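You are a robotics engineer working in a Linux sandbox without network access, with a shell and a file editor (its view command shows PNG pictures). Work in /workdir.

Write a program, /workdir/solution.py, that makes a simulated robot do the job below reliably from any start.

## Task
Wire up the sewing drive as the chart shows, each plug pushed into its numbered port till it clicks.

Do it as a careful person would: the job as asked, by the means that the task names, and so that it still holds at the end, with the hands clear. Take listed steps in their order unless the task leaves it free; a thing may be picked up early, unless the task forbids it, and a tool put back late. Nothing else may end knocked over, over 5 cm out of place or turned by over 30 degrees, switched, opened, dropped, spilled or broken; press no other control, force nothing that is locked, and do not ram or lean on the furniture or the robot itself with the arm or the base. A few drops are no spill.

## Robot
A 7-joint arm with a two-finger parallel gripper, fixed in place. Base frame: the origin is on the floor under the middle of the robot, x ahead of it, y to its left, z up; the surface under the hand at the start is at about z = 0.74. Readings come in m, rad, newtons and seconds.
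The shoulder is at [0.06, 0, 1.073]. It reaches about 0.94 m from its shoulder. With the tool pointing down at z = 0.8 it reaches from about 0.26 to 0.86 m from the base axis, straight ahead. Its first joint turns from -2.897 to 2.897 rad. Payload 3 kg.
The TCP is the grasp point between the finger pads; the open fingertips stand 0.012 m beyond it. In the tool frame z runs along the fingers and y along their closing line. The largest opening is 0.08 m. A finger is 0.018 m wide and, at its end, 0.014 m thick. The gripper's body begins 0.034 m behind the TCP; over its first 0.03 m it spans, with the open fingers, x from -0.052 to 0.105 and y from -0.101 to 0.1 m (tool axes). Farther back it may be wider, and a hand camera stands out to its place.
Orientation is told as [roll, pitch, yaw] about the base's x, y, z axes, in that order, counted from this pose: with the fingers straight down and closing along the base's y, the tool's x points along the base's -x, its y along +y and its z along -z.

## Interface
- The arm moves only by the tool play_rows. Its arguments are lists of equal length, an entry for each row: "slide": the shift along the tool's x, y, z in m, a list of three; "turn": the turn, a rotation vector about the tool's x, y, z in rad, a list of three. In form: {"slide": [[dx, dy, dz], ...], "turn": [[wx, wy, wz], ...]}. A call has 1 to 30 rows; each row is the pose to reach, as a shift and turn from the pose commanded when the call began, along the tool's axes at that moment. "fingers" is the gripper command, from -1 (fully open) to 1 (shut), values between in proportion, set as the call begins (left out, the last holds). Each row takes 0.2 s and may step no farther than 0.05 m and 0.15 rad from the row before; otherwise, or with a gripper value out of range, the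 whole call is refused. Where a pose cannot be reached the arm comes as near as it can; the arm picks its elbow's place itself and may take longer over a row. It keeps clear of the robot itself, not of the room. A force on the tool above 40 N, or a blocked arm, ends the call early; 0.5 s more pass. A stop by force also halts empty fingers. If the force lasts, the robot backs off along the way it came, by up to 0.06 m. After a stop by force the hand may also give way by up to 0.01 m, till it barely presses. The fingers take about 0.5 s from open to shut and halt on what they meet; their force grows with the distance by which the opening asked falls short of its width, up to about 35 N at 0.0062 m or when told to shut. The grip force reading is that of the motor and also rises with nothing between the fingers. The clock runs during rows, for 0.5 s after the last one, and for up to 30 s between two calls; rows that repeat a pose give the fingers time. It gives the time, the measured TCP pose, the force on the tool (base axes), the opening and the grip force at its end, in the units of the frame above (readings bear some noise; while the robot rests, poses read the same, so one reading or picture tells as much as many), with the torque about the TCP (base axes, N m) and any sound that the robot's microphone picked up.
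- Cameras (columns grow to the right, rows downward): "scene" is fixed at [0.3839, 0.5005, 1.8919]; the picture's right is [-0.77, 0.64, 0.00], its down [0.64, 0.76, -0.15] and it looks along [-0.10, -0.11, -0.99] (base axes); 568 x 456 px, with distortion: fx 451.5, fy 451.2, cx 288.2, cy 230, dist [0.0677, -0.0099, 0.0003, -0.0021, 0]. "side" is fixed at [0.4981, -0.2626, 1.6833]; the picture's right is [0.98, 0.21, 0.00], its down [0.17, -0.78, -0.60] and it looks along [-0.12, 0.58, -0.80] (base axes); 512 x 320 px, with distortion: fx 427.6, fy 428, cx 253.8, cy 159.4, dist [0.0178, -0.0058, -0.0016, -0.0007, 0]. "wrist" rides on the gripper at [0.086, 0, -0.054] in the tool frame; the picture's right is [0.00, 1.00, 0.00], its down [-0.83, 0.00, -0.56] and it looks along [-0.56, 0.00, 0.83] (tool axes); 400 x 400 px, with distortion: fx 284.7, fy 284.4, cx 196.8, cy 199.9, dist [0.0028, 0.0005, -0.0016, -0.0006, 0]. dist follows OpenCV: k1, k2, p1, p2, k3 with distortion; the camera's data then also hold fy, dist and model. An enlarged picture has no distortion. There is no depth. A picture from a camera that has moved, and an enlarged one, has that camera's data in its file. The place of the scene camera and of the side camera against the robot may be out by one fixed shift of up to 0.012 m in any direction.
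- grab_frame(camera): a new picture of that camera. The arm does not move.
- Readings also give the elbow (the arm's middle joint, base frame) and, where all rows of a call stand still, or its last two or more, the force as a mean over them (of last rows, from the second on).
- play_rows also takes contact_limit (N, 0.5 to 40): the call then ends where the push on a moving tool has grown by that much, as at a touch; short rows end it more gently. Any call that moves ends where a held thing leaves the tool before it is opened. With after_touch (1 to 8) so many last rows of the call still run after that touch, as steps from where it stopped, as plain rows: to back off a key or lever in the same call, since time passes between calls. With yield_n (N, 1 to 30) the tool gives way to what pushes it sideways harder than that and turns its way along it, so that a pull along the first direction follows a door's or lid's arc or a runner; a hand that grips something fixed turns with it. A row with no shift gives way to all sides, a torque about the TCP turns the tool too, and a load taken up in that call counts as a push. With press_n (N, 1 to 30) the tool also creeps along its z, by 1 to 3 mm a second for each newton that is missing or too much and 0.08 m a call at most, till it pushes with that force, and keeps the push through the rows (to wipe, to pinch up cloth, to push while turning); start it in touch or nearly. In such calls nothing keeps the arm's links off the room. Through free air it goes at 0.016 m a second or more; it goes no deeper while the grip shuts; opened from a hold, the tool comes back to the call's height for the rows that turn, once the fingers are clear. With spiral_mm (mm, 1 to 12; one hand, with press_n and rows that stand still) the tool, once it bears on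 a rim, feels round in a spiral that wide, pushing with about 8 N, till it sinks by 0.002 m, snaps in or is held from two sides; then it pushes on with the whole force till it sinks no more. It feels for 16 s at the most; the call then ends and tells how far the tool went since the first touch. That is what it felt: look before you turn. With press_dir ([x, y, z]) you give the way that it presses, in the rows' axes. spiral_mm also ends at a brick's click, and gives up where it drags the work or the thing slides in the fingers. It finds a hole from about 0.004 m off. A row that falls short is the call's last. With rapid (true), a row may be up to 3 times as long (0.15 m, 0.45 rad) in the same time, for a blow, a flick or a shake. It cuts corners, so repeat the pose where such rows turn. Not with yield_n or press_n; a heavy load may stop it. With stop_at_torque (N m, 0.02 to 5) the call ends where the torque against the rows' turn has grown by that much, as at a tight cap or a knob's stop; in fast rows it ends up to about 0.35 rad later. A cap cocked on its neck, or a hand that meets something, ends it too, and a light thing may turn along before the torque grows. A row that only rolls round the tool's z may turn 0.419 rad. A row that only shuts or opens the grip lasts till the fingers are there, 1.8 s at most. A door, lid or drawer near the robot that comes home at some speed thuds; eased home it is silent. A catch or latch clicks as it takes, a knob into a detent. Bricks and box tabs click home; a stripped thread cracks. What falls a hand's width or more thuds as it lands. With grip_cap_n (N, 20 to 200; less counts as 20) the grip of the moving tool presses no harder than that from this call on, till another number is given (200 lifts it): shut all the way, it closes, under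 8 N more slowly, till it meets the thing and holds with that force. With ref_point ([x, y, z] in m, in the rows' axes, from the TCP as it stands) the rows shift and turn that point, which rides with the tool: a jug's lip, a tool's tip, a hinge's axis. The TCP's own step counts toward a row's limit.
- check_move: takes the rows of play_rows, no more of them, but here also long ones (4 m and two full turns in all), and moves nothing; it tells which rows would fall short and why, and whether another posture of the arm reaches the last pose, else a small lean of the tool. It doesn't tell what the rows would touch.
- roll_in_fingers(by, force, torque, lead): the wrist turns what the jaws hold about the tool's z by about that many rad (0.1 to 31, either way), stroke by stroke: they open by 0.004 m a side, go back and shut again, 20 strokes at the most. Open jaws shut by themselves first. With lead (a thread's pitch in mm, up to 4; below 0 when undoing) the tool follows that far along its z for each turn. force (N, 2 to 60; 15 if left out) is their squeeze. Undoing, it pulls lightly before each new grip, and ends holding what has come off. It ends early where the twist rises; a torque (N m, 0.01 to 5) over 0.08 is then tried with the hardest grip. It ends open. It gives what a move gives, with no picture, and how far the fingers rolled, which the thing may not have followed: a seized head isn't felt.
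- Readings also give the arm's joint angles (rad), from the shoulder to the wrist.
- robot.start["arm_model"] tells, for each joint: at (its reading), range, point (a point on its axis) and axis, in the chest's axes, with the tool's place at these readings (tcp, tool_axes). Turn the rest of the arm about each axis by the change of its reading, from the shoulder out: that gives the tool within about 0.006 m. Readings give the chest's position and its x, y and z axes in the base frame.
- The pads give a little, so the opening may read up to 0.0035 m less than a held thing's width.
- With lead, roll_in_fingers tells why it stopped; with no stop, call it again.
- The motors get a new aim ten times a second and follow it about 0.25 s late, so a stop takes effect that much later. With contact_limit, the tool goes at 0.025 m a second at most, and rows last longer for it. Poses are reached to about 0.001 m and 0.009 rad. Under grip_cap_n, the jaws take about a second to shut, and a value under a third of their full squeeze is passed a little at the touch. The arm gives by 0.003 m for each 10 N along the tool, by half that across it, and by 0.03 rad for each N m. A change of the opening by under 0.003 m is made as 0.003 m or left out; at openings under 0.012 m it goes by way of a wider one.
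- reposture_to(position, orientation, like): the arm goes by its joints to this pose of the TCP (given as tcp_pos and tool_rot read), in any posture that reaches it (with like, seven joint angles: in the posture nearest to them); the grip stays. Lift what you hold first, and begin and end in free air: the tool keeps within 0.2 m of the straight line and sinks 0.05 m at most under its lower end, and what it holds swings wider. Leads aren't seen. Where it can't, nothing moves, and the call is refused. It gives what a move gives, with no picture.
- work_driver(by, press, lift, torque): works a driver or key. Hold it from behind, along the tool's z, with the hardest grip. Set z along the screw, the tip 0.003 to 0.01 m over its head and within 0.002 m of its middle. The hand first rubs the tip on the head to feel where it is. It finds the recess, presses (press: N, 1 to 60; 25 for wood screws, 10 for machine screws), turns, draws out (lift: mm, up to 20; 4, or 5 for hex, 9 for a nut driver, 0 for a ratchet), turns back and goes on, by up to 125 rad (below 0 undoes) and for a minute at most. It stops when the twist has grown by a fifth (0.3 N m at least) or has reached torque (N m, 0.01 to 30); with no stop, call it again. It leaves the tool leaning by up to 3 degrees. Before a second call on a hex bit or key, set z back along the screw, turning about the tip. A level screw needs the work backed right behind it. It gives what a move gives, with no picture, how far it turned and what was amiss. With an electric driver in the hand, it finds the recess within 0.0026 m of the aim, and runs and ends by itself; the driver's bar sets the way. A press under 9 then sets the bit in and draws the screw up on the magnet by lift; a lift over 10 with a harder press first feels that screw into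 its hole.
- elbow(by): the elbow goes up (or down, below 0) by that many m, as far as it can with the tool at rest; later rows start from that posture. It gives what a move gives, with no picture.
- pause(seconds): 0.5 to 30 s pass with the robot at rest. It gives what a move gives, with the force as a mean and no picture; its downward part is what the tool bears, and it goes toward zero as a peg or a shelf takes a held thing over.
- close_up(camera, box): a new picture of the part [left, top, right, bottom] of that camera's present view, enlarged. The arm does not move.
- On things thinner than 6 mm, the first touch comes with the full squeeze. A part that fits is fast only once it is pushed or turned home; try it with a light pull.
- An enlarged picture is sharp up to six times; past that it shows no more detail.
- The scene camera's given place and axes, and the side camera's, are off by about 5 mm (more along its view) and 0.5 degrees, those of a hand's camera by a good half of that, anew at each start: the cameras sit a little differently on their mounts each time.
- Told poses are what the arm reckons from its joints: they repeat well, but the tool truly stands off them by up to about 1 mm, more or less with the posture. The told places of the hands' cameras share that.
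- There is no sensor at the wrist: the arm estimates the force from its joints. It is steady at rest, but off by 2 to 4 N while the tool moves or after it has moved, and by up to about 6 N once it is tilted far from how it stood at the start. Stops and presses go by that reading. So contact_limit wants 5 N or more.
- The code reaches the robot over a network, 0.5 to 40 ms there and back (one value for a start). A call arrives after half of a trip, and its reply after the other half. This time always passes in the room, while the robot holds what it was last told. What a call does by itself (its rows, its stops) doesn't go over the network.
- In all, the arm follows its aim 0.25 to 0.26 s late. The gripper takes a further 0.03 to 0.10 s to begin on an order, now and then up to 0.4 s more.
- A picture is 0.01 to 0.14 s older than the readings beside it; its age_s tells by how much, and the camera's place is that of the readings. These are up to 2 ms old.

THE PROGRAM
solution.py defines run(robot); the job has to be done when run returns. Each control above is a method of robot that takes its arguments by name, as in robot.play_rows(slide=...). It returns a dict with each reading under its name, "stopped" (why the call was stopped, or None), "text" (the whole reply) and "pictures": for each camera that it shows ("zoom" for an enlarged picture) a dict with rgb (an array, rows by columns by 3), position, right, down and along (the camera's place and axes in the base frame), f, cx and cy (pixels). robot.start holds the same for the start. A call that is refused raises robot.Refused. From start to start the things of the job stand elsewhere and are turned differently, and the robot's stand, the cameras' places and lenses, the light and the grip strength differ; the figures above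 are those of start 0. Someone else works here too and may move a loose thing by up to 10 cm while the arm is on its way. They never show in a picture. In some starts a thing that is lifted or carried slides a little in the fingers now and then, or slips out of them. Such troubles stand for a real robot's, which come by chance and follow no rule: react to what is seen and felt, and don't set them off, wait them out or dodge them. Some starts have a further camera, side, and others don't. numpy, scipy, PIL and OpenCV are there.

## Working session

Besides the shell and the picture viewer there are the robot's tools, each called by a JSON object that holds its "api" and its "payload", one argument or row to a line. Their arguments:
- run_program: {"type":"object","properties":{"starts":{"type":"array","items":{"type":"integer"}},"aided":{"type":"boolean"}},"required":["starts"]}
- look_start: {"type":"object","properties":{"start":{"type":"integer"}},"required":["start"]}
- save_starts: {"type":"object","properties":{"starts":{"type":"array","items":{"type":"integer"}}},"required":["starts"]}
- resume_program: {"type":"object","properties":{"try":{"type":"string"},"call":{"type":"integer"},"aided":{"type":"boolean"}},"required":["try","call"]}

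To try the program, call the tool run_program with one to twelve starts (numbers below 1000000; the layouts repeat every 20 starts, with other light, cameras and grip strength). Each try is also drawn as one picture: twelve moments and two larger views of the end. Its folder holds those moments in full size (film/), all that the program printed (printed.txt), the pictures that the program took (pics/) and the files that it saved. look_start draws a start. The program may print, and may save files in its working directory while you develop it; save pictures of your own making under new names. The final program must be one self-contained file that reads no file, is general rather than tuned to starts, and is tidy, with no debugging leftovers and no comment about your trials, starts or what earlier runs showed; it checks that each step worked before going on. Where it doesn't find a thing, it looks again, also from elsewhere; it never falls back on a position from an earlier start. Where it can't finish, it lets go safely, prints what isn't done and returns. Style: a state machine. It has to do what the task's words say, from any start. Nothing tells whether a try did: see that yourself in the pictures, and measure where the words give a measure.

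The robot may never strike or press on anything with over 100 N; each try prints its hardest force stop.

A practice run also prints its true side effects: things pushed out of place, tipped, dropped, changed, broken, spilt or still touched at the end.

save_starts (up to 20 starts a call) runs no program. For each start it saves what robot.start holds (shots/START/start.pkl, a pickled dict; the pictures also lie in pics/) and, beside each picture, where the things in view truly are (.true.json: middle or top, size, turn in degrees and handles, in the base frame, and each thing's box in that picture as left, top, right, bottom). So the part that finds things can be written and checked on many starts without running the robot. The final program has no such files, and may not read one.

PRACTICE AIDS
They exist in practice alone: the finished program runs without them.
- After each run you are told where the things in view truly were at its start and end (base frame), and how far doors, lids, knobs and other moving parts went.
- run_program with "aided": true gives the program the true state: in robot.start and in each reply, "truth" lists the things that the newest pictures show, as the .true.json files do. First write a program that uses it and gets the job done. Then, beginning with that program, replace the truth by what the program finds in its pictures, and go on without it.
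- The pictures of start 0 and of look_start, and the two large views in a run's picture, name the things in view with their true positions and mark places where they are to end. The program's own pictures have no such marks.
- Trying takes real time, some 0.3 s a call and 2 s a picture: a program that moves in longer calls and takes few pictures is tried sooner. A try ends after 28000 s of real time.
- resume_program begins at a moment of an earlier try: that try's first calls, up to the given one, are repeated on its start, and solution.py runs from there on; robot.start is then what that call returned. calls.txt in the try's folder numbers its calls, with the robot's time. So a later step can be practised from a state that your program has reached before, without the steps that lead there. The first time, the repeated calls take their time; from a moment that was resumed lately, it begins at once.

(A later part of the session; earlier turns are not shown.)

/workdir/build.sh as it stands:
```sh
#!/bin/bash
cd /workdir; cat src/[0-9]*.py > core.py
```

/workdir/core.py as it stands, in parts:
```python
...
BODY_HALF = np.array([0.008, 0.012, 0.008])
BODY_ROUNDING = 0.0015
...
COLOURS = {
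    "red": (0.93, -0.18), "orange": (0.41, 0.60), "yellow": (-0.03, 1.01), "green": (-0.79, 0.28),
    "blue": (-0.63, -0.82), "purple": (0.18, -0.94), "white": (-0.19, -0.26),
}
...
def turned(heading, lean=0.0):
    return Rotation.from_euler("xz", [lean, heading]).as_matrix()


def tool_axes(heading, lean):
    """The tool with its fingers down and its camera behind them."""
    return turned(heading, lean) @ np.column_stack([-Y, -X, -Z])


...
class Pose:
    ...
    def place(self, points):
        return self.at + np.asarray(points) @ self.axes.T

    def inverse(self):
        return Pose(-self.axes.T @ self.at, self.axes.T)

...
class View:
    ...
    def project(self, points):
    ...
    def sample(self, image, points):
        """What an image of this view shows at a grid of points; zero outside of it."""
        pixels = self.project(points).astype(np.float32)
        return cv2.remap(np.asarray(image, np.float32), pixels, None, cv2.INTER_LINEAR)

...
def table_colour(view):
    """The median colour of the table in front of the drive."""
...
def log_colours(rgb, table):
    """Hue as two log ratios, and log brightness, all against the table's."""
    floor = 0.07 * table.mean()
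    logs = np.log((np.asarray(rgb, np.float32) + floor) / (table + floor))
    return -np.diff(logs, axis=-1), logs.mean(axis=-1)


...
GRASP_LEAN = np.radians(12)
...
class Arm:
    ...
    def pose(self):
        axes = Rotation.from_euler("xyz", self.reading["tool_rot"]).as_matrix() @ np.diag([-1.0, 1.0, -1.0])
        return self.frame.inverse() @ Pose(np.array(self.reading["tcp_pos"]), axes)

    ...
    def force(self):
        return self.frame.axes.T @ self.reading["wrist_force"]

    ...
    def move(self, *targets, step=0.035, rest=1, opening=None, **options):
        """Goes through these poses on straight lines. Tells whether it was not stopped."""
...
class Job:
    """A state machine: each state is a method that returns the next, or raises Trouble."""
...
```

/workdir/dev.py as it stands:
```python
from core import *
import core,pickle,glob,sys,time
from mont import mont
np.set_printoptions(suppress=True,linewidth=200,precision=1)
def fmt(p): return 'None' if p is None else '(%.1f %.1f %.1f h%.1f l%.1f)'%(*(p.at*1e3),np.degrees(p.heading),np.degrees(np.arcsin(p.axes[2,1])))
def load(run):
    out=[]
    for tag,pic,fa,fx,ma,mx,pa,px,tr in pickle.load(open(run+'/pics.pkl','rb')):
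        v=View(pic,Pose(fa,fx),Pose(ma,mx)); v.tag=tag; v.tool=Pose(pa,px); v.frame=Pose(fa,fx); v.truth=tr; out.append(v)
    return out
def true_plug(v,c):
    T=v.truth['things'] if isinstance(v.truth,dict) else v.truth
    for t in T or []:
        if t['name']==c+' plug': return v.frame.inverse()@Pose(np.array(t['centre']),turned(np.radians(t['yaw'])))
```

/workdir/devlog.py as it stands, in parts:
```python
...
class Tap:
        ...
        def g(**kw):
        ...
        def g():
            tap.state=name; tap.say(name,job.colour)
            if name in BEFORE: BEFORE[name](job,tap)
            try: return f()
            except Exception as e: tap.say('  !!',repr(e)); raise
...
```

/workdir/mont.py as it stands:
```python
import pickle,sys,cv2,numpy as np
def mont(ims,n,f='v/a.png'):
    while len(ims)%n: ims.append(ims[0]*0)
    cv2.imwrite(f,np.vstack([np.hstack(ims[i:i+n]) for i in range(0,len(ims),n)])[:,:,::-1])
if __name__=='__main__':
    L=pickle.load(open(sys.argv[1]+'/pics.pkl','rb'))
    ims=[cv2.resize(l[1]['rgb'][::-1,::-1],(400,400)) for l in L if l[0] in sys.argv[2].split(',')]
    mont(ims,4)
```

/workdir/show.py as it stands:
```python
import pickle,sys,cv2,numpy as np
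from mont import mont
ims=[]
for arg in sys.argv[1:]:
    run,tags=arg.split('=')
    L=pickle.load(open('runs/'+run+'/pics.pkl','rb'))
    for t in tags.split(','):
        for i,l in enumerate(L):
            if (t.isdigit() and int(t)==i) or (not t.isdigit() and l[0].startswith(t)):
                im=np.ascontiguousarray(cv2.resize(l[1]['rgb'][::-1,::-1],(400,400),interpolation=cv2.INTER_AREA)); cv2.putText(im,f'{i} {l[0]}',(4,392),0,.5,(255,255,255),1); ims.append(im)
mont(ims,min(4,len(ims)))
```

```bash
cd /workdir; cat > slips.py <<'E'
import re,sys,glob,numpy as np
for d in sorted(glob.glob('runs/'+sys.argv[1]+'*')):
    T=open(d+'/out.txt').read()
    for m in re.finditer(r'^insert (\w+)\n(?:.*\n){1}.*pic (\d+) true \((.*)\)\n\s+expect \((.*)\)\n(.*)\n',T,re.M):
        t=np.array([float(x.lstrip('h')) for x in m[3].split()]); e=np.array([float(x.lstrip('h')) for x in m[4].split()]); dd=t-e
        if 'snap' not in m[5] or np.abs(dd[1:3]).max()>2: print(d[5:],m[1],m[2],dd.round(1),m[5].strip()[:95])
E
python3 slips.py 009; grep -h -B6 -A9 'held thing left the tool; the commanded pose is now the measured one {' runs/009_start1/out.txt runs/009_start4/out.txt| cut -c1-110 | head -40
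```

```text
009_start1 green 10 [-0.3  3.3 -7.6  1.5] #28 t40 [-69.8 -20.1  49.4] F [-2.1 -0.2 -2.8] w14.9 stopped in row 22: the force on the tool c
009_start1 blue 56 [-0.2  1.8  2.5  0.7] #202 t261 [105.2 -16.6  49.6] F [  0.7 -13.7   2.8] w15.5 heard: snap  {'contact_limit': 25.0}
009_start2 yellow 28 [ 0.2 -0.6  2.3  0.3] #92 t123 [ -0.4 -15.2  50.6] F [  0.5 -13.2   2.8] w15.3 heard: snap  {'contact_limit': 25.0}
009_start2 red 34 [ 0.3 -0.2  2.1  0.5] #113 t151 [-105.4  -15.6   50. ] F [  1.  -13.4   3.4] w15.3 heard: snap  {'contact_limit': 25.
009_start3 yellow 10 [ 0.4 -0.2  2.5  0.3] #28 t40 [  0.2 -15.6  49. ] F [ -2.3 -14.1   3.9] w15.4 heard: snap  {'contact_limit': 25.0}
009_start3 red 16 [ 0.2 -0.1 -0.9  0.2] #50 t67 [-105.   -20.2   51.5] F [-0.8 -3.5 -0.4] w15.2 stopped in row 22: the force on the too
009_start3 white 56 [0.5 0.7 2.5 0.3] #219 t323 [ 35.3 -15.9  49.5] F [ -0.5 -15.1   1.7] w15.4 heard: snap  {'contact_limit': 25.0}
009_start3 orange 62 [ 0.8 -0.8  2.2  0.2] #242 t352 [ 70.2 -15.   50.6] F [  1.5 -11.9   2.1] w15.4 heard: snap  {'contact_limit': 25.0}
009_start3 blue 68 [ 0.6 -0.1  2.7 -0.1] #261 t377 [105.  -15.4  50. ] F [ -1.5 -10.    0.6] w15.4 heard: snap  {'contact_limit': 25.0}
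009_start4 blue 50 [ 0.1  0.5 -0.4  0.1] #181 t226 [104.5 -18.7  50. ] F [ -3.2 -20.2   3.1] w15.2  {'contact_limit': 25.0}
009_start5 purple 34 [-0.3  0.3 -0.2  0.5] #114 t152 [-35.2 -20.5  51.1] F [-0.6 -1.8 -0.4] w15.1 stopped in row 21: the force on the tool
009_start5 blue 56 [ 0.  -1.2  0.2  0.2] #197 t262 [104.8 -16.6  50.4] F [ -2.7 -16.3   4.7] w15.1  {'contact_limit': 25.0}
009_start6 green 10 [-0.4  0.8  1.2  0.1] #28 t39 [-70.6 -20.1  48.8] F [-0.9 -2.5 -1.9] w15.0 stopped in row 21: the force on the tool c
009_start6 green 16 [-0.4  0.   2.2 -0.7] #53 t73 [-70.8 -15.1  49.5] F [ -1.5 -11.8  -1.2] w15.2 heard: snap  {'contact_limit': 25.0}
009_start6 purple 28 [0.2 0.7 2.  0.1] #95 t126 [-35.3 -16.6  49.8] F [ -1.5 -12.4  -1.5] w15.0  {'contact_limit': 25.0}
009_start6 blue 58 [-0.3  0.8  0.6 -0.4] #205 t267 [104.6 -20.9  49.4] F [-1.4 -2.8 -1.1] w15.0 stopped in row 20: the force on the tool
009_start7 red 38 [ 0.4  0.1 -0.3  0.1] #127 t166 [-104.9  -19.8   50.4] F [-0.1 -3.9 -0.5] w15.2 stopped in row 21: the force on the t
009_start9 green 10 [ 1.2 -1.1 -0.2 -0.2] #28 t39 [-69.4 -19.4  49.1] F [ 2.5 -4.  -1.6] w15.2 stopped in row 21: the force on the tool c
009_start9 yellow 34 [ 1.2 -0.9 -0.1 -0.3] #112 t155 [  0.6 -19.   48.8] F [  2.3 -21.5   3.6] w15.2  {'contact_limit': 25.0}
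009_start9 blue 58 [ 0.2 -1.3 -0.3 -0.4] #201 t275 [105.8 -18.7  49.3] F [  0.8 -21.1   2.4] w15.2  {'contact_limit': 25.0}
009_start9 blue 64 [ 0.3 -1.3 -0.3 -0.6] #224 t309 [105.5 -17.4  50.8] F [  0.5 -14.8   5.3] w15.2  {'contact_limit': 25.0}
```

```bash
cd /workdir && sed -n '108,114p' runs/009_start9/calls.txt | cut -c1-200; grep -n 'held thing' runs/009_start1/out.txt | cut -c1-150; grep -B5 -A12 '#18[0-9] .*held thing\|#17[0-9] .*held thing' runs/009_start1/out.txt | cut -c1-110; python3 show.py 009_start1=8,9,10 009_start9=32,34 009_start3=14,16 009_start6=28
```

```text
108 149.0 s play_rows
109 149.7 s play_rows
110 149.7 s grab_frame
111 149.8 s close_up
112 155.1 s play_rows
113 156.8 s play_rows
114 159.4 s play_rows
236:   #179 t233 [124.3 -91.5  85.8] F [ 0.3 -0.7 -0.9] w0.0 stopped in row 5: the held thing left the tool; the commanded pose is now the measured on
237:  !! Trouble('stopped in row 5: the held thing left the tool; the commanded pose is now the measured one')
   #176 t232 [123.4 -93.4  18.2] F [0.4 0.3 0.2] w15.5  {'fingers': 1.0}
carry blue
   #177 pic 49 true (122.8 -89.2 9.5 h0.9)
   #178 pic 50 true (122.8 -89.2 9.5 h0.9)
   expect (123.4 -90.4 8.0 h0.2)
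   #179 t233 [124.3 -91.5  85.8] F [ 0.3 -0.7 -0.9] w0.0 stopped in row 5: the held thing left the tool; the c
  !! Trouble('stopped in row 5: the held thing left the tool; the commanded pose is now the measured one')
let_go blue
   #180 t234 [124.2 -91.4  85.5] F [ 0.4 -1.1 -0.6] w0.0  
   #181 t235 [124.2 -91.4  85.5] F [ 0.3 -1.1 -0.7] w21.0  {'fingers': 0.475}
   #182 t236 [124.3 -91.8 115.1] F [-0.4  0.  -0.5] w21.0  
survey blue
   #183 t238 [  0.4 -57.4 280.1] F [-0.6 -1.7  0.3] w79.8  {'fingers': -1.0}
   #184 pic 51 true (137.0 -80.7 9.5 h-13.1)
pick blue
   #185 t240 [152.5 -21.  138.9] F [-0.8  0.1 -0.5] w79.8  {'fingers': -1.0}
   #186 pic 52 true (137.0 -80.7 9.5 h-13.1)
   #187 t243 [135.5 -83.8  65.3] F [-0.4 -0.6  0.1] w0.0  {'fingers': 1.0}
```

View /workdir/v/a.png

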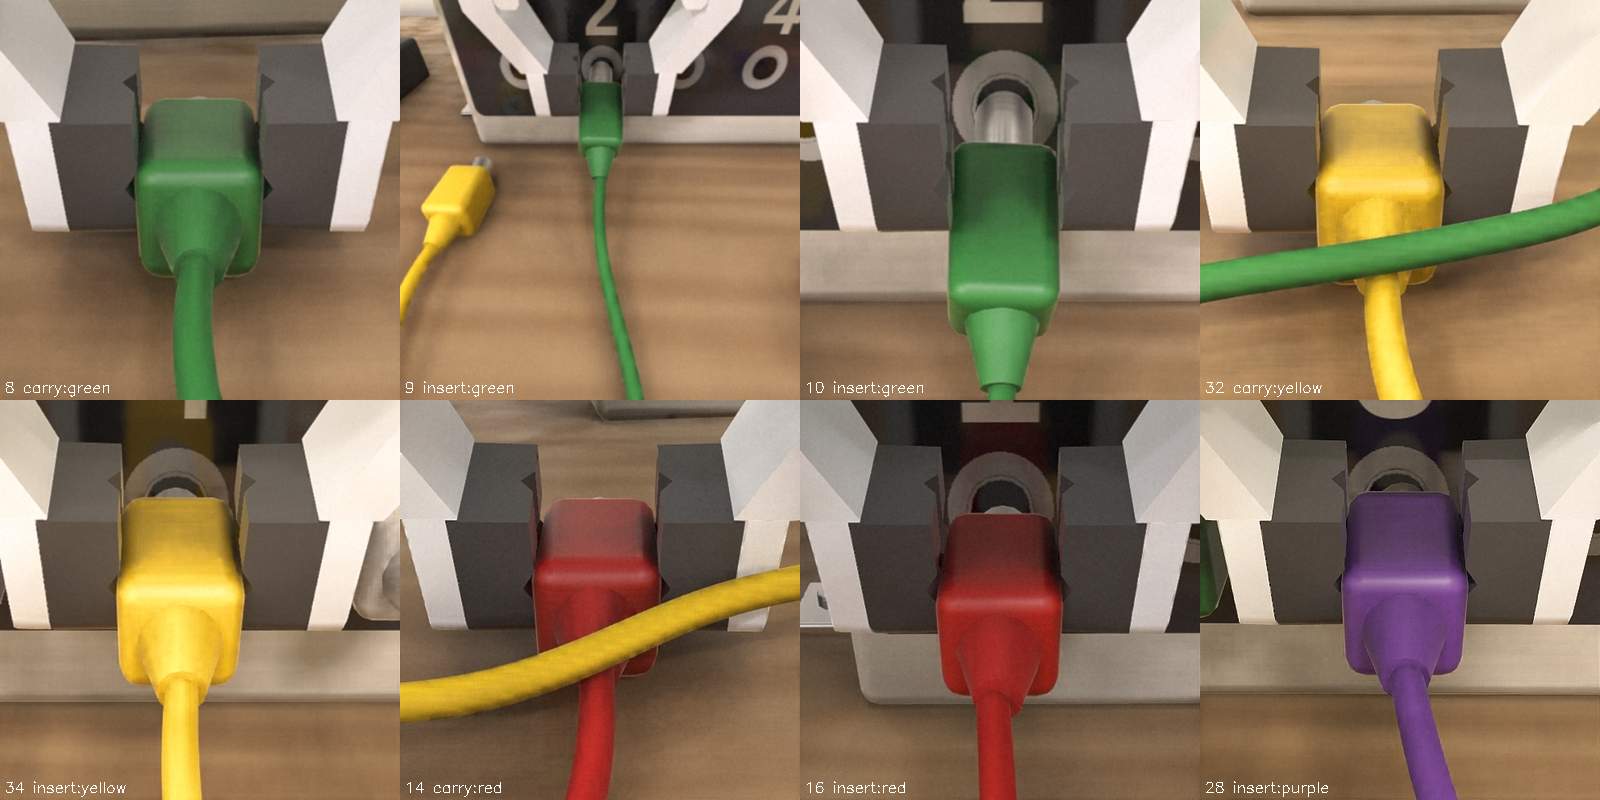

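```bash
cd /workdir && python3 - <<'E'
from dev import *
V=load('runs/009_start1')
for i in (8,10):
    T=V[i].truth; T=T['things'] if isinstance(T,dict) else T
    print([t for t in T if t['name']=='green plug'])
for r in (1,2,3,4,5,6,7,9):
    V=load(f'runs/009_start{r}'); print(r,fmt(V[-1].frame))
E
grep -A16 '^insert yellow' runs/009_start9/out.txt | cut -c1-120 | head -12;  grep -A16 '^insert purple' runs/009_start6/out.txt | cut -c1-120 | head -12
```

```text
[{'name': 'green plug', 'centre': [0.446, 0.448, 0.748], 'size': [0.016, 0.016, 0.047], 'yaw': -50.0, 'tilt': 90, 'foot_top_z': [0.74, 0.756]}]
[{'name': 'green plug', 'centre': [0.484, 0.512, 0.771], 'size': [0.016, 0.016, 0.047], 'yaw': -43.0, 'tilt': 123, 'foot_top_z': [0.751, 0.79]}]
1 (552.9 481.8 738.5 h-44.9 l0.0)
2 (482.4 411.2 738.4 h-45.1 l0.0)
3 (552.5 482.9 738.2 h-45.2 l0.0)
4 (517.3 446.4 739.7 h-45.0 l0.0)
5 (552.8 482.1 740.0 h-45.1 l0.0)
6 (588.4 375.3 739.1 h-44.7 l0.0)
7 (552.5 482.3 739.2 h-45.1 l0.0)
9 (551.9 483.8 740.4 h-45.4 l0.0)
insert yellow
   #110 pic 33 true (1.6 -31.0 39.6 h-0.6)
   #111 pic 34 true (1.6 -31.0 39.6 h-0.6)
   expect (0.4 -30.1 39.7 h-0.3)
   #112 t155 [  0.6 -19.   48.8] F [  2.3 -21.5   3.6] w15.2  {'contact_limit': 25.0}
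  !! Trouble('no click')
let_go yellow
   #113 t157 [ -0.1 -31.3  50.4] F [1.4 2.4 0.7] w15.2  
   #114 t159 [-110.4 -126.2   84.6] F [1.1 0.8 1.5] w15.2  
   #115 t163 [-111.  -126.4   20.5] F [1.3 2.3 2.2] w15.2 stopped in row 14: the force on the tool changed by as much as
   #116 t164 [-110.3 -125.8   20.6] F [0.9 1.4 0.8] w15.2  
   #117 t165 [-110.6 -125.9   20.5] F [ 1.8 -0.3  2.1] w21.1  {'fingers': 0.475}
insert purple
   #93 pic 27 true (-34.8 -29.3 41.9 h-0.3)
   #94 pic 28 true (-34.8 -29.3 41.9 h-0.3)
   expect (-35.0 -30.0 39.9 h-0.4)
   #95 t126 [-35.3 -16.6  49.8] F [ -1.5 -12.4  -1.5] w15.0  {'contact_limit': 25.0}
  !! Trouble('no click')
let_go purple
   #96 t127 [-35.  -32.1  51.6] F [-2.5  0.3 -1.3] w15.0  
   #97 t129 [  4.7 -52.6  84.9] F [-1.6 -2.2 -0.8] w15.0  
   #98 t132 [  5.  -52.8  19.4] F [ 0.1 -1.5  2. ] w15.0  {'contact_limit': 7.0}
   #99 t133 [  4.9 -52.8  19.4] F [ 0.1 -0.9  2.6] w15.0  
   #100 t135 [  4.6 -52.9  19.1] F [-1.5 -2.6  1. ] w20.9  {'fingers': 0.475}
```

```bash
cd /workdir && cat > slips.py <<'E'
import re
from dev import *
def tr(v,c):
    T=v.truth; T=T['things'] if isinstance(T,dict) else T
    return [t for t in T if t['name']==c+' plug'][0]
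for d in sorted(glob.glob('runs/'+sys.argv[1]+'*')):
    T=open(d+'/out.txt').read(); V=load(d); row=[]
    for m in re.finditer(r'^insert (\w+)\n(?:.*\n){1}.*pic (\d+) true \((.*)\)\n\s+expect \((.*)\)\n(.*)\n',T,re.M):
        t=tr(V[int(m[2])],m[1]); g=re.findall(r'-?\d+\.\d*',m[5]); t0=tr(V[int(m[2])-2],m[1])
        row.append(f"{m[1][0]}:z{t['centre'][2]*1e3-780:+.0f}/t{t0['tilt']-90},{t['tilt']-90}"+('' if 'snap' in m[5] else f'*FAIL y{g[1]}'))
    print(d[9:],*row)
E
python3 slips.py 009
```

```text
start1 g:z-9/t0,33*FAIL y-20.1 g:z+0/t0,0 p:z+0/t1,1 y:z+0/t1,4 r:z+0/t0,3 w:z+0/t0,0 o:z+0/t2,1 b:z+1/t-1,-1
start2 g:z+0/t0,0 p:z+1/t0,0 w:z+0/t1,1 y:z+1/t0,0 r:z+0/t0,1 o:z-1/t0,0 b:z+0/t1,1
start3 y:z+1/t2,2 r:z-3/t0,3*FAIL y-20.2 r:z-1/t1,0 g:z+0/t1,1 p:z+0/t0,0 w:z+1/t1,1 o:z+0/t0,0 b:z+1/t1,1
start4 g:z+0/t0,0 p:z+1/t0,0 w:z+0/t0,0 y:z+0/t0,0 r:z+0/t0,1 o:z-1/t0,0 b:z-1/t1,5*FAIL y-18.7 b:z+0/t-1,-1
start5 w:z+1/t2,1 y:z+0/t2,2 r:z+1/t2,2 g:z+0/t1,1 p:z+0/t1,1*FAIL y-20.5 p:z+0/t0,0 o:z+0/t0,0 b:z+0/t0,0*FAIL y-16.6 b:z+1/t-1,0
start6 g:z+1/t1,5*FAIL y-20.1 g:z+1/t2,1 w:z+1/t1,2 p:z+1/t1,3*FAIL y-16.6 p:z+1/t2,2 y:z+0/t2,1 r:z+1/t1,2 o:z+0/t1,1 b:z+0/t0,4*FAIL y-20.9 b:z+0/t-1,-1
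start7 g:z+1/t2,1 w:z+1/t-1,-1 p:z+1/t0,0 y:z+0/t0,0 r:z-1/t0,3*FAIL y-19.8 r:z+0/t0,0 o:z+0/t0,0 b:z+1/t0,0
start9 g:z+0/t2,4*FAIL y-19.4 g:z+0/t0,0 p:z+0/t0,0 w:z+0/t2,1 y:z+0/t1,5*FAIL y-19. y:z+0/t1,1 r:z+1/t2,2 o:z+0/t0,0 b:z+0/t1,5*FAIL y-18.7 b:z+0/t-1,-1*FAIL y-17.4 b:z+1/t-2,-2
```

```bash
cd /workdir && cat > mkres.py <<'E'
# python3 mkres.py RUN hook.py : solution.py for a resumed experiment, with that run's frame
from dev import *
V=load('runs/'+sys.argv[1])[-1]
L=pickle.load(open('runs/'+sys.argv[1]+'/pics.pkl','rb'))[-1]
s=open('core.py').read()+open('devlog.py').read()
s+=f'''
FRAME=Pose(np.array({L[2].tolist()}),np.array({L[3].tolist()})); MOUNT=Pose(np.array({L[4].tolist()}),np.array({L[5].tolist()}))
def begin(robot):
    tap=Tap(robot); job=Job(tap); tap.job=job; job.arm.frame=FRAME; job.arm.mount=MOUNT
    job.wiring=dict(red=1,green=2,purple=3,yellow=4,white=5,orange=6,blue=7)
    return tap,job,job.arm
'''+open(sys.argv[2]).read()
open('solution.py','w').write(s)
E
cat > h_prof.py <<'E'
def run(robot):
    tap,job,a=begin(robot); p=a.pose
    for y in list(range(-29,-8,2)):
        a.move(Pose(np.array([p.at[0],y*1e-3,p.at[2]]),p.axes),step=.001,rest=2)
        print(y,np.round(a.pose.at*1e3,1),a.force.round(1),np.round(FRAME.axes.T@a.reading['torque'],2),a.clicked,a.reading['stopped'])
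        if a.clicked: break
E
python3 mkres.py 009_start9 h_prof.py; sed -n '110,115p' runs/009_start5/calls.txt
```

```text
110 145.4 s play_rows
111 147.0 s play_rows
112 147.0 s grab_frame
113 147.1 s close_up
114 151.8 s play_rows
115 153.5 s play_rows
```

{"api": "resume_program", "payload": {
  "try": "009_start9",
  "call": 109
}}

```text
start 9: the program ran to its end; ended at 165 s after 9 calls; force stops 0; side effects: sd yellow plug is still touched; picture: runs/010_start9/film.png
truly, at the start (base frame, m): red lead middle [0.322, 0.546, 0.744]; red plug middle [0.377, 0.527, 0.748], turned -44.0 degrees; yellow lead middle [0.287, 0.522, 0.744]; yellow plug middle [0.389, 0.472, 0.748], turned -50.0 degrees; green lead middle [0.263, 0.516, 0.743]; green plug middle [0.417, 0.447, 0.748], turned -43.0 degrees; white lead middle [0.248, 0.516, 0.743]; white plug middle [0.51, 0.435, 0.748], turned -41.0 degrees; blue lead middle [0.615, 0.262, 0.744]; blue plug middle [0.599, 0.332, 0.748], turned -39.0 degrees; orange lead middle [0.607, 0.218, 0.743]; orange plug middle [0.55, 0.369, 0.748], turned -47.0 degrees; purple lead middle [0.609, 0.175, 0.743]; purple plug middle [0.529, 0.398, 0.748], turned -40.0 degrees
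truly, at the end (base frame, m): red lead middle [0.326, 0.542, 0.744]; red plug middle [0.379, 0.527, 0.748], turned -36.0 degrees; yellow lead middle [0.387, 0.508, 0.756]; yellow plug middle [0.544, 0.473, 0.779], turned -45.0 degrees; green lead middle [0.315, 0.532, 0.75]; green plug middle [0.494, 0.523, 0.78], turned -45.0 degrees; white lead middle [0.28, 0.524, 0.747]; white plug middle [0.568, 0.449, 0.78], turned -46.0 degrees; blue lead middle [0.615, 0.262, 0.744]; blue plug middle [0.599, 0.332, 0.748], turned -39.0 degrees; orange lead middle [0.608, 0.218, 0.743]; orange plug middle [0.55, 0.369, 0.748], turned -47.0 degrees; purple lead middle [0.597, 0.251, 0.75]; purple plug middle [0.519, 0.498, 0.78], turned -45.0 degrees; wiring chart middle [0.678, 0.649, 0.873], turned -46.0 degrees
-29 [  0.2 -29.3  50.1] [ 1.  -1.1  0.7] [0.04 0.24 0.18] False None
-27 [ -0.  -26.3  50.1] [ 2.  -1.3  0.9] [0.03 0.23 0.31] False None
-25 [  1.  -25.7  49.9] [ 1.1 -1.1  0.4] [-0.01  0.13  0.36] False None
-23 [  0.7 -24.3  48.9] [ 1.2 -3.4 -2.5] [-0.03 -0.01  0.07] False None
-21 [  0.6 -22.1  48.6] [ 2.2 -6.1 -2.5] [-0.07  0.14  0.15] False None
-19 [  0.6 -20.8  48.8] [ 3.  -9.2 -3.8] [-0.26  0.08  0.05] False None
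-17 [  0.5 -19.2  48.8] [  3.8 -18.1  -3.6] [-0.36  0.08  0.08] False None
-15 [  0.3 -16.3  49.5] [  3.9 -18.   -4.3] [-0.43  0.15  0.2 ] False None
-13 [  0.4 -14.9  49.3] [  3.6 -23.7  -2.7] [-0.63  0.13  0.24] True None
```

```bash
cd /workdir && cat > src/45_held.py <<'E'
def held_edges():
    """Points on the body's outline as seen from behind and above, and the ways outward from them."""
    up = turned(0.0, np.radians(-25))[:, 2]
    corner = (BODY_HALF - BODY_ROUNDING) * (0, 1, 1) + BODY_ROUNDING * up
    edges = [(corner + x * X, up) for x in np.linspace(-0.005, 0.005, 12)]
    for side in (-X, X):
        edges += [(x * side - corner, -up) for x in np.linspace(0.0035, 0.006, 6)]
        edges += [(BODY_HALF[0] * side - 0.01 * Y + z * Z, side) for z in np.linspace(-0.005, 0.005, 6)]
    return np.array(edges).transpose(1, 0, 2)


def fit_held(view, table, colour, expected):
    """How the plug between the fingers is shifted and tipped from where it is expected.

    Gives the shift, the lean, and how plainly the outline shows there.
    """
    hue, shade = log_colours(view.rgb, table)
    if colour != "white":
        tint = np.subtract(COLOURS[colour], COLOURS["white"])
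        shade = hue @ tint / (tint @ tint)
    points, outward = held_edges()

    def contrast(image, trials, reach):
        axes = Rotation.from_rotvec(np.outer(trials[:, 3], X)).as_matrix()
        inside, outside = (view.sample(image, expected.place(
            trials[:, None, :3] + (points + way * reach * outward) @ axes.transpose(0, 2, 1))) for way in (-1, 1))
        return np.tanh((inside - outside) / 0.5).mean(axis=1)

    best = np.zeros(4)
    for blur, reach, spans, counts in ((3, 0.0008, (0, 0.006, 0.012, 0.7), (1, 5, 41, 29)),
                                       (1.5, 0.0004, (0.0008, 0.003, 0.0018, 0.08), (5, 9, 19, 11)),
                                       (1.5, 0.0003, (0.0002, 0.0012, 0.0006, 0.03), (5, 9, 13, 9))):
        ranges = [np.linspace(-span, span, count) for span, count in zip(spans, counts)]
        trials = best + np.array(list(itertools.product(*ranges)))
        scores = contrast(cv2.GaussianBlur(np.float32(shade), (0, 0), blur), trials, reach)
        best = trials[np.argmax(scores - 0.02 * np.linalg.norm(trials / (0.004, 0.004, 0.008, 0.4), axis=1))]
    return best[:3], best[3], scores.max()


E
./build.sh; cat > t_held.py <<'E'
import re
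from dev import *
def tr(v,c):
    T=v.truth; T=T['things'] if isinstance(T,dict) else T
    return [t for t in T if t['name']==c+' plug'][0]
rows=[]
for d in sorted(sum([glob.glob('runs/'+p+'*') for p in sys.argv[1].split(',')],[])):
    T=open(d+'/out.txt').read(); V=load(d); table=table_colour([v for v in V if v.tag.startswith('survey')][0])
    for m in re.finditer(r'^(carry|insert) (\w+)\n(?:.*\n){1}.*pic (\d+) true \((.*)\)\n\s+expect \((.*)\)\n',T,re.M):
        c=m[2]; v=V[int(m[3])]; t=tr(v,c); e=[float(x.lstrip('h')) for x in m[5].split()]
        held=Pose(np.array(e[:3])*1e-3,turned(np.radians(e[3]))); held.axes=v.tool.axes@tool_axes(0,GRASP_LEAN).T
        sh,lean,sc=fit_held(v,table,c,held); p=held@Pose(sh,turned(0,lean)); tp=true_plug(v,c)
        rows.append((d[9:],m[1],c,int(m[3]),*(sh*1e3),np.degrees(np.arcsin(p.axes[2,1])),sc,(p.at[1]-tp.at[1])*1e3,p.at[2]*1e3-(t['centre'][2]*1e3-740),t['tilt']-90))
pickle.dump(rows,open('v/rows.pkl','wb'))
for st in('carry','insert'):
    for c in COLOURS:
        A=np.array([r[4:] for r in rows if r[1]==st and r[2]==c]); E=np.c_[A[:,0],A[:,5],A[:,6],A[:,3]-A[:,7]]
        print(st,c,len(A),'x,dy,dz,dtilt med',np.median(E,0),'sd',E.std(0),'score',A[:,4].min().round(2),np.median(A[:,4]).round(2))
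E
time python3 t_held.py 008,009
```

```text
carry red 13 x,dy,dz,dtilt med [ -0.2   0.8  -1.3 -26. ] sd [ 0.4  0.9  2.1 13.6] score 0.35 0.56
carry orange 11 x,dy,dz,dtilt med [-0.2  1.1 -0.6 -0.8] sd [ 0.5  0.9  2.2 15.1] score 0.52 0.61
carry yellow 11 x,dy,dz,dtilt med [-0.4  1.1  0.1 -1.5] sd [0.6 1.3 1.9 9.7] score 0.41 0.61
carry green 13 x,dy,dz,dtilt med [ 0.   0.4 -0.3 -1.1] sd [0.5 1.  0.6 1.9] score 0.5 0.67
carry blue 16 x,dy,dz,dtilt med [ 0.   0.5  0.2 -1.2] sd [0.6 1.1 1.  5.6] score 0.61 0.78
carry purple 12 x,dy,dz,dtilt med [-0.1  1.  -0.1 -0.8] sd [0.5 0.9 0.5 0.8] score 0.72 0.76
carry white 12 x,dy,dz,dtilt med [ 0.  -0.5  0.6 -0.7] sd [0.5 1.1 0.6 1.5] score 0.54 0.67
insert red 12 x,dy,dz,dtilt med [-0.3  0.8 -0.  -0.5] sd [0.4 0.7 0.5 0.5] score 0.67 0.74
insert orange 10 x,dy,dz,dtilt med [-0.2  1.1 -0.2  0.1] sd [0.6 0.9 0.5 1. ] score 0.63 0.75
insert yellow 11 x,dy,dz,dtilt med [-0.2  0.7 -0.2 -0.7] sd [0.6 1.3 0.5 1.5] score 0.59 0.74
insert green 13 x,dy,dz,dtilt med [-0.1  0.4 -0.  -0.5] sd [ 0.5  1.8  0.5 11.6] score 0.56 0.74
insert blue 15 x,dy,dz,dtilt med [ 0.   0.1 -0.1 -1.1] sd [0.6 1.3 0.5 0.9] score 0.7 0.79
insert purple 12 x,dy,dz,dtilt med [-0.   0.4 -0.2 -1. ] sd [0.6 0.6 0.4 0.3] score 0.72 0.76
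insert white 10 x,dy,dz,dtilt med [-0.1 -0.2  0.5 -1.3] sd [0.5 0.8 0.5 2.8] score 0.56 0.62
real	0m25.960s
user	0m20.458s
sys	0m3.567s
```

```bash
cd /workdir && cat > t_held2.py <<'E'
from dev import *
rows=pickle.load(open('v/rows.pkl','rb')); ims=[]
for r in rows:
    if r[1]=='insert' and (abs(r[7]-r[11]+.7)>1.8 or abs(r[10])>1.2):
        print(r[:4],np.round(r[4:],1)); v=load('runs/'+glob.glob('runs/*'+r[0])[-1][5:])[r[3]]
        held=v.tool@(Pose(np.zeros(3),tool_axes(0,GRASP_LEAN)).inverse()@Pose(np.array([0,.003,-.0105]),np.eye(3)))
        p=Pose(held.place(np.array(r[4:7])*1e-3),turned(held.heading,np.radians(r[7])))
        im=v.rgb.copy()
        for q in v.project(p.place(held_edges()[0])): cv2.circle(im,tuple(int(x) for x in q),1,(255,0,255),-1)
        ims.append(np.ascontiguousarray(cv2.resize(im,(400,400))[::-1,::-1]))
mont(ims[:8],4)
E
python3 t_held2.py
```

```text
('start18', 'insert', 'white', 26) [-0.5 -0.6  0.1  7.3  0.6 -1.8 -0.1  0. ]
('start1', 'insert', 'green', 10) [  0.1   9.9  -7.9 -11.3   0.6   6.6   1.2  33. ]Traceback (most recent call last):
  File "/workdir/t_held2.py", line 5, in <module>
    print(r[:4],np.round(r[4:],1)); v=load('runs/'+glob.glob('runs/*'+r[0])[-1][5:])[r[3]]
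                                      ~~~~^^^^^^^^^^^^^^^^^^^^^^^^^^^^^^^^^^^^^^^^^^
  File "/workdir/dev.py", line 8, in load
    for tag,pic,fa,fx,ma,mx,pa,px,tr in pickle.load(open(run+'/pics.pkl','rb')):
                                                    ~~~~^^^^^^^^^^^^^^^^^^^^^^
FileNotFoundError: [Errno 2] No such file or directory: 'runs/003_start1/pics.pkl'
```

View /workdir/v/a.png

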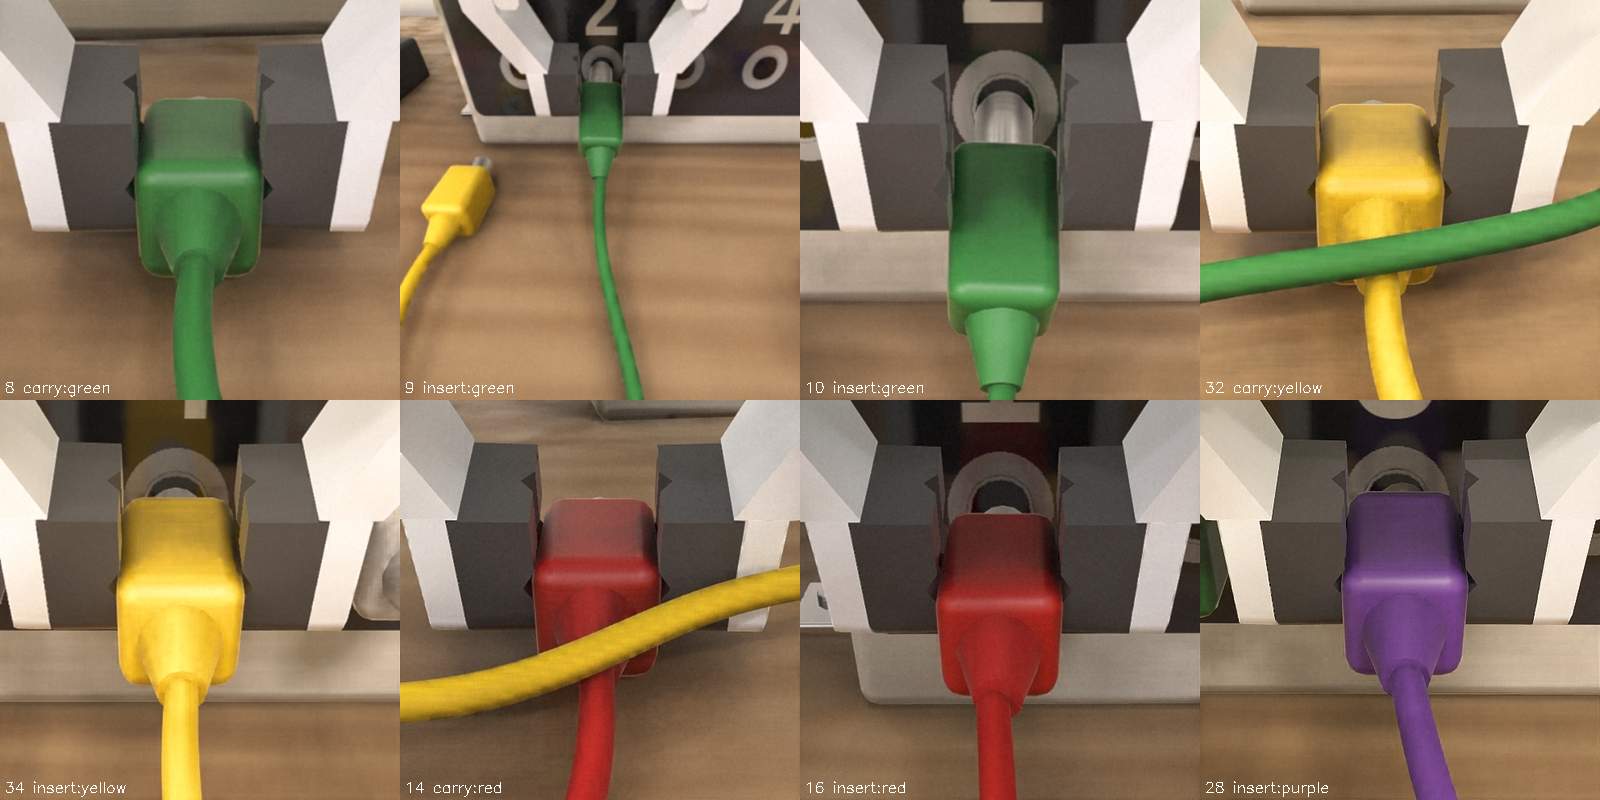

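```bash
cd /workdir && sed -i 's/rows.append((d\[9:\]/rows.append((d[5:]/' t_held.py && sed -i "s#load('runs/'+glob.glob('runs/\*'+r\[0\])\[-1\]\[5:\])#load('runs/'+r[0])#" t_held2.py && sed -i "s/for st in('carry','insert')/for st in('insert',)/; s/(carry|insert)/(insert)/" t_held.py && python3 t_held.py 008,009 >/dev/null; python3 t_held2.py
```

```text
('008_start18', 'insert', 'white', 26) [-0.5 -0.6  0.1  7.3  0.6 -1.8 -0.1  0. ]
('009_start1', 'insert', 'green', 10) [  0.1   9.9  -7.9 -11.3   0.6   6.6   1.2  33. ]
('009_start6', 'insert', 'green', 10) [ 0.6 -0.6  0.8  1.7  0.7 -1.4  0.5  5. ]
('009_start9', 'insert', 'white', 28) [-0.9  0.5  1.  -1.9  0.6  0.9  0.8  1. ]
('009_start9', 'insert', 'yellow', 40) [-1.   4.1 -1.8  4.3  0.6  4.3 -1.4  1. ]
('009_start9', 'insert', 'orange', 52) [-1.   1.8 -0.6  2.3  0.6  3.6 -1.1  0. ]
('009_start9', 'insert', 'blue', 58) [-1.   2.1 -1.1  5.9  0.7  3.4 -1.2  5. ]
```

View /workdir/v/a.png

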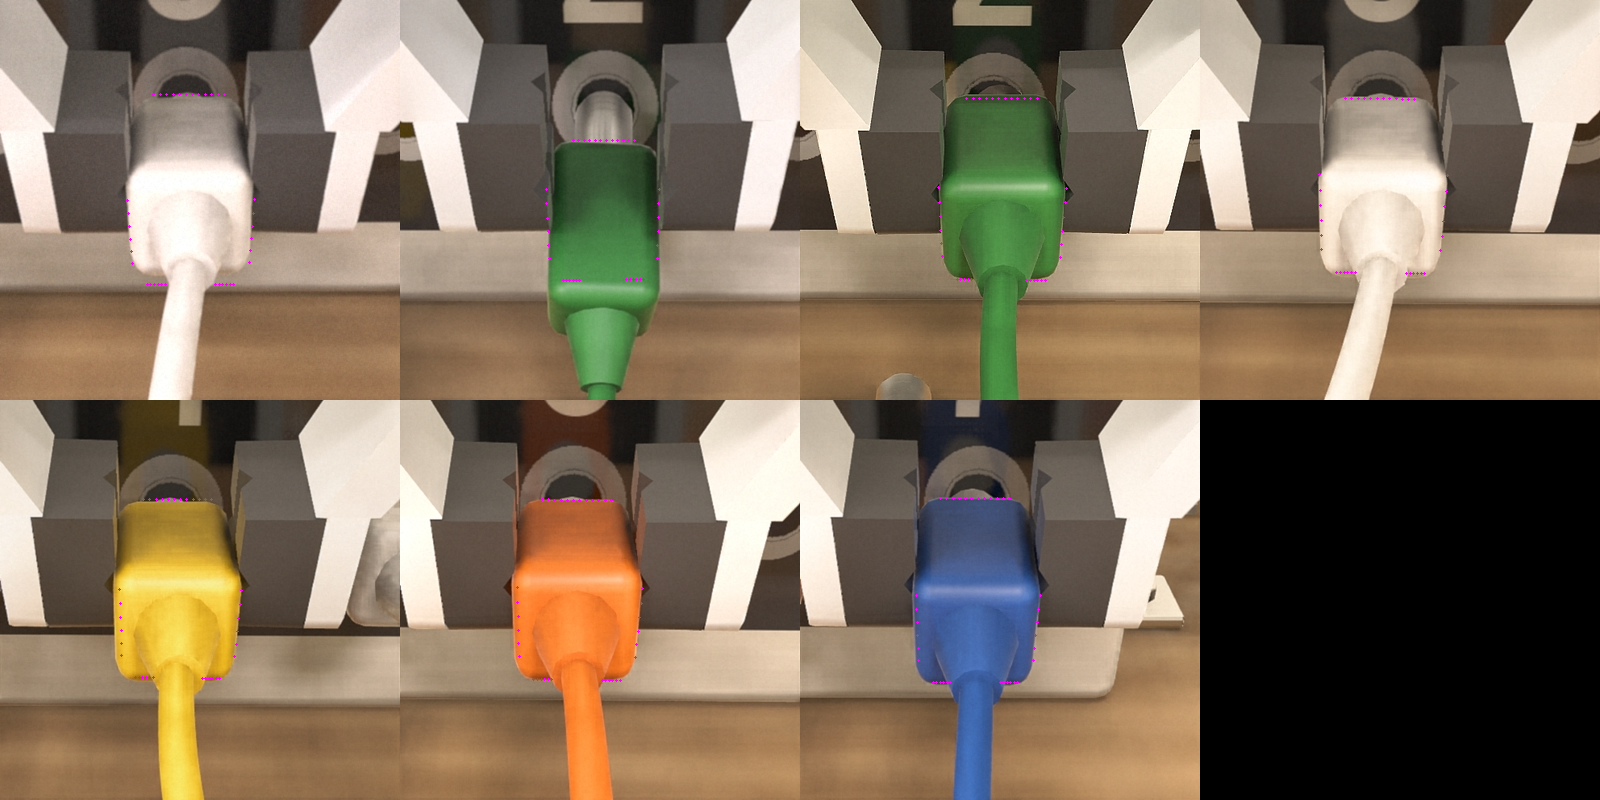

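```bash
cd /workdir && grep -B7 -A0 '!!' runs/009_start3/out.txt | cut -c1-100 | grep -v '^--' | sed -n '9,58p'; python3 show.py 009_start3=pick:red,pick:white
```

```text
pick red
   #59 t84 [-141.4  -60.3  139.8] F [1.4 2.3 0.9] w80.0  {'fingers': -1.0}
   #60 pic 18 true (-149.2 -121.6 9.8 h-6.8)
   #61 t86 [-151.3 -124.3   64.9] F [-1.1 -0.6  0.4] w0.0  {'fingers': 1.0}
   #62 t88 [-150.7 -125.8   32.9] F [-1.5 -1.8  1.2] w0.0  {'contact_limit': 7.0}
   #63 t89 [-150.7 -124.9   32.8] F [-1.4 -1.6  0.8] w22.0  {'fingers': 0.45000000000000007}
   #64 t91 [-150.5 -125.5   19. ] F [-1.8 -0.4  3. ] w21.9 stopped in row 3: the force on the tool c
  !! Trouble("stopped in row 3: the force on the tool changed by as much as was asked; the commanded
   #70 t100 [-141.3  -59.8  139.3] F [ 1.4  2.  -0.3] w79.6  {'fingers': -1.0}
   #71 pic 20 true (-149.2 -121.6 9.8 h-6.8)
   #72 t102 [-151.  -124.8   65.4] F [-1.5 -0.1  0.3] w0.0  {'fingers': 1.0}
   #73 t104 [-150.2 -124.9   32.7] F [-1.5 -0.1 -0.2] w0.0  {'contact_limit': 7.0}
   #74 t106 [-150.1 -125.4   32.7] F [-1.7 -0.   0.7] w22.0  {'fingers': 0.45000000000000007}
   #75 t106 [-150.2 -125.3   32.7] F [-1.8 -0.   0.5] w22.0  
   #76 t108 [-150.8 -125.1   19.3] F [-0.1 -1.6  2.5] w22.0 stopped in row 3: the force on the tool 
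  !! Trouble("stopped in row 3: the force on the tool changed by as much as was asked; the commanded
   #146 t198 [  0.  -58.2 279.8] F [1.5 1.3 2.3] w79.6  {'fingers': -1.0}
   #147 pic 39 true (-34.3 -13.1 41.8 h0.2)
pick white
   #148 t204 [   8.  -185.7  139.5] F [-1.5 -2.4  0.2] w79.6  {'fingers': -1.0}
   #149 pic 40 true (13.4 -122.6 9.8 h-1.8)
   #150 t206 [  15.9 -122.1   65.8] F [-0.2  1.9  1.3] w0.0  {'fingers': 1.0}
   #151 t208 [  16.7 -120.7   36.8] F [1.3 2.1 2. ] w0.0 stopped in row 8: the force on the tool cha
  !! Trouble("stopped in row 8: the force on the tool changed by as much as was asked; the commanded
   #155 t218 [ 2.000e-01 -5.780e+01  2.797e+02] F [ 0.9  2.1 -0.2] w80.0  {'fingers': -1.0}
   #156 pic 41 true (13.4 -122.6 9.8 h-1.8)
pick white
   #157 t225 [  10.7 -187.1  140.5] F [-2.1 -0.7  1.3] w80.0  {'fingers': -1.0}
   #158 pic 42 true (13.4 -122.6 9.8 h-1.8)
   #159 t227 [  16.1 -121.1   64.9] F [0.8 1.3 1.2] w0.0  {'fingers': 1.0}
   #160 t229 [  16.  -120.2   35.8] F [ 0.9  1.2 -0.9] w0.0 stopped in row 8: the force on the tool 
  !! Trouble("stopped in row 8: the force on the tool changed by as much as was asked; the commanded
   #164 t239 [ -0.3 -57.4 280. ] F [ 1.1  1.7 -1.6] w80.0  {'fingers': -1.0}
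   #165 pic 43 true (13.4 -122.6 9.8 h-1.8)
pick white
   #166 t246 [  10.5 -187.6  140.4] F [-0.6  0.1  0. ] w80.0  {'fingers': -1.0}
   #167 pic 44 true (13.4 -122.6 9.8 h-1.8)
   #168 t248 [  12.1 -121.6   64.7] F [-0.4  1.5  1.8] w0.0  {'fingers': 1.0}
   #169 t250 [  12.  -120.4   38.2] F [0.4 2.1 0.3] w0.0 stopped in row 8: the force on the tool cha
  !! Trouble("stopped in row 8: the force on the tool changed by as much as was asked; the commanded
   #175 t266 [  10.9 -187.9  139.6] F [-1.5 -0.6 -0.6] w80.0  {'fingers': -1.0}
   #176 pic 46 true (13.4 -122.6 9.8 h-1.8)
   #177 t269 [  12.5 -122.2   64.4] F [1.2 1.3 0.1] w0.0  {'fingers': 1.0}
   #178 t271 [  12.2 -121.    32.9] F [ 1.9 -0.3 -0.7] w0.0  {'contact_limit': 7.0}
   #179 t272 [  12.1 -121.1   32.4] F [ 1.8  0.3 -1.1] w22.0  {'fingers': 0.45000000000000007}
   #180 t273 [  12.3 -121.2   32.5] F [ 2.8 -0.5 -0.1] w22.0  
   #181 t274 [  12.2 -121.3   31.6] F [ 0.7  0.7 -0.5] w22.0 stopped in row 2: the force on the tool
  !! Trouble("stopped in row 2: the force on the tool changed by as much as was asked; the commanded
   #194 t294 [  12.7 -126.    18.2] F [-0.3 -0.6  2.2] w22.0  {'contact_limit': 7.0}
   #195 t296 [  12.7 -126.    18.2] F [-0.3 -1.3  1.7] w15.4  {'fingers': 1.0}
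```

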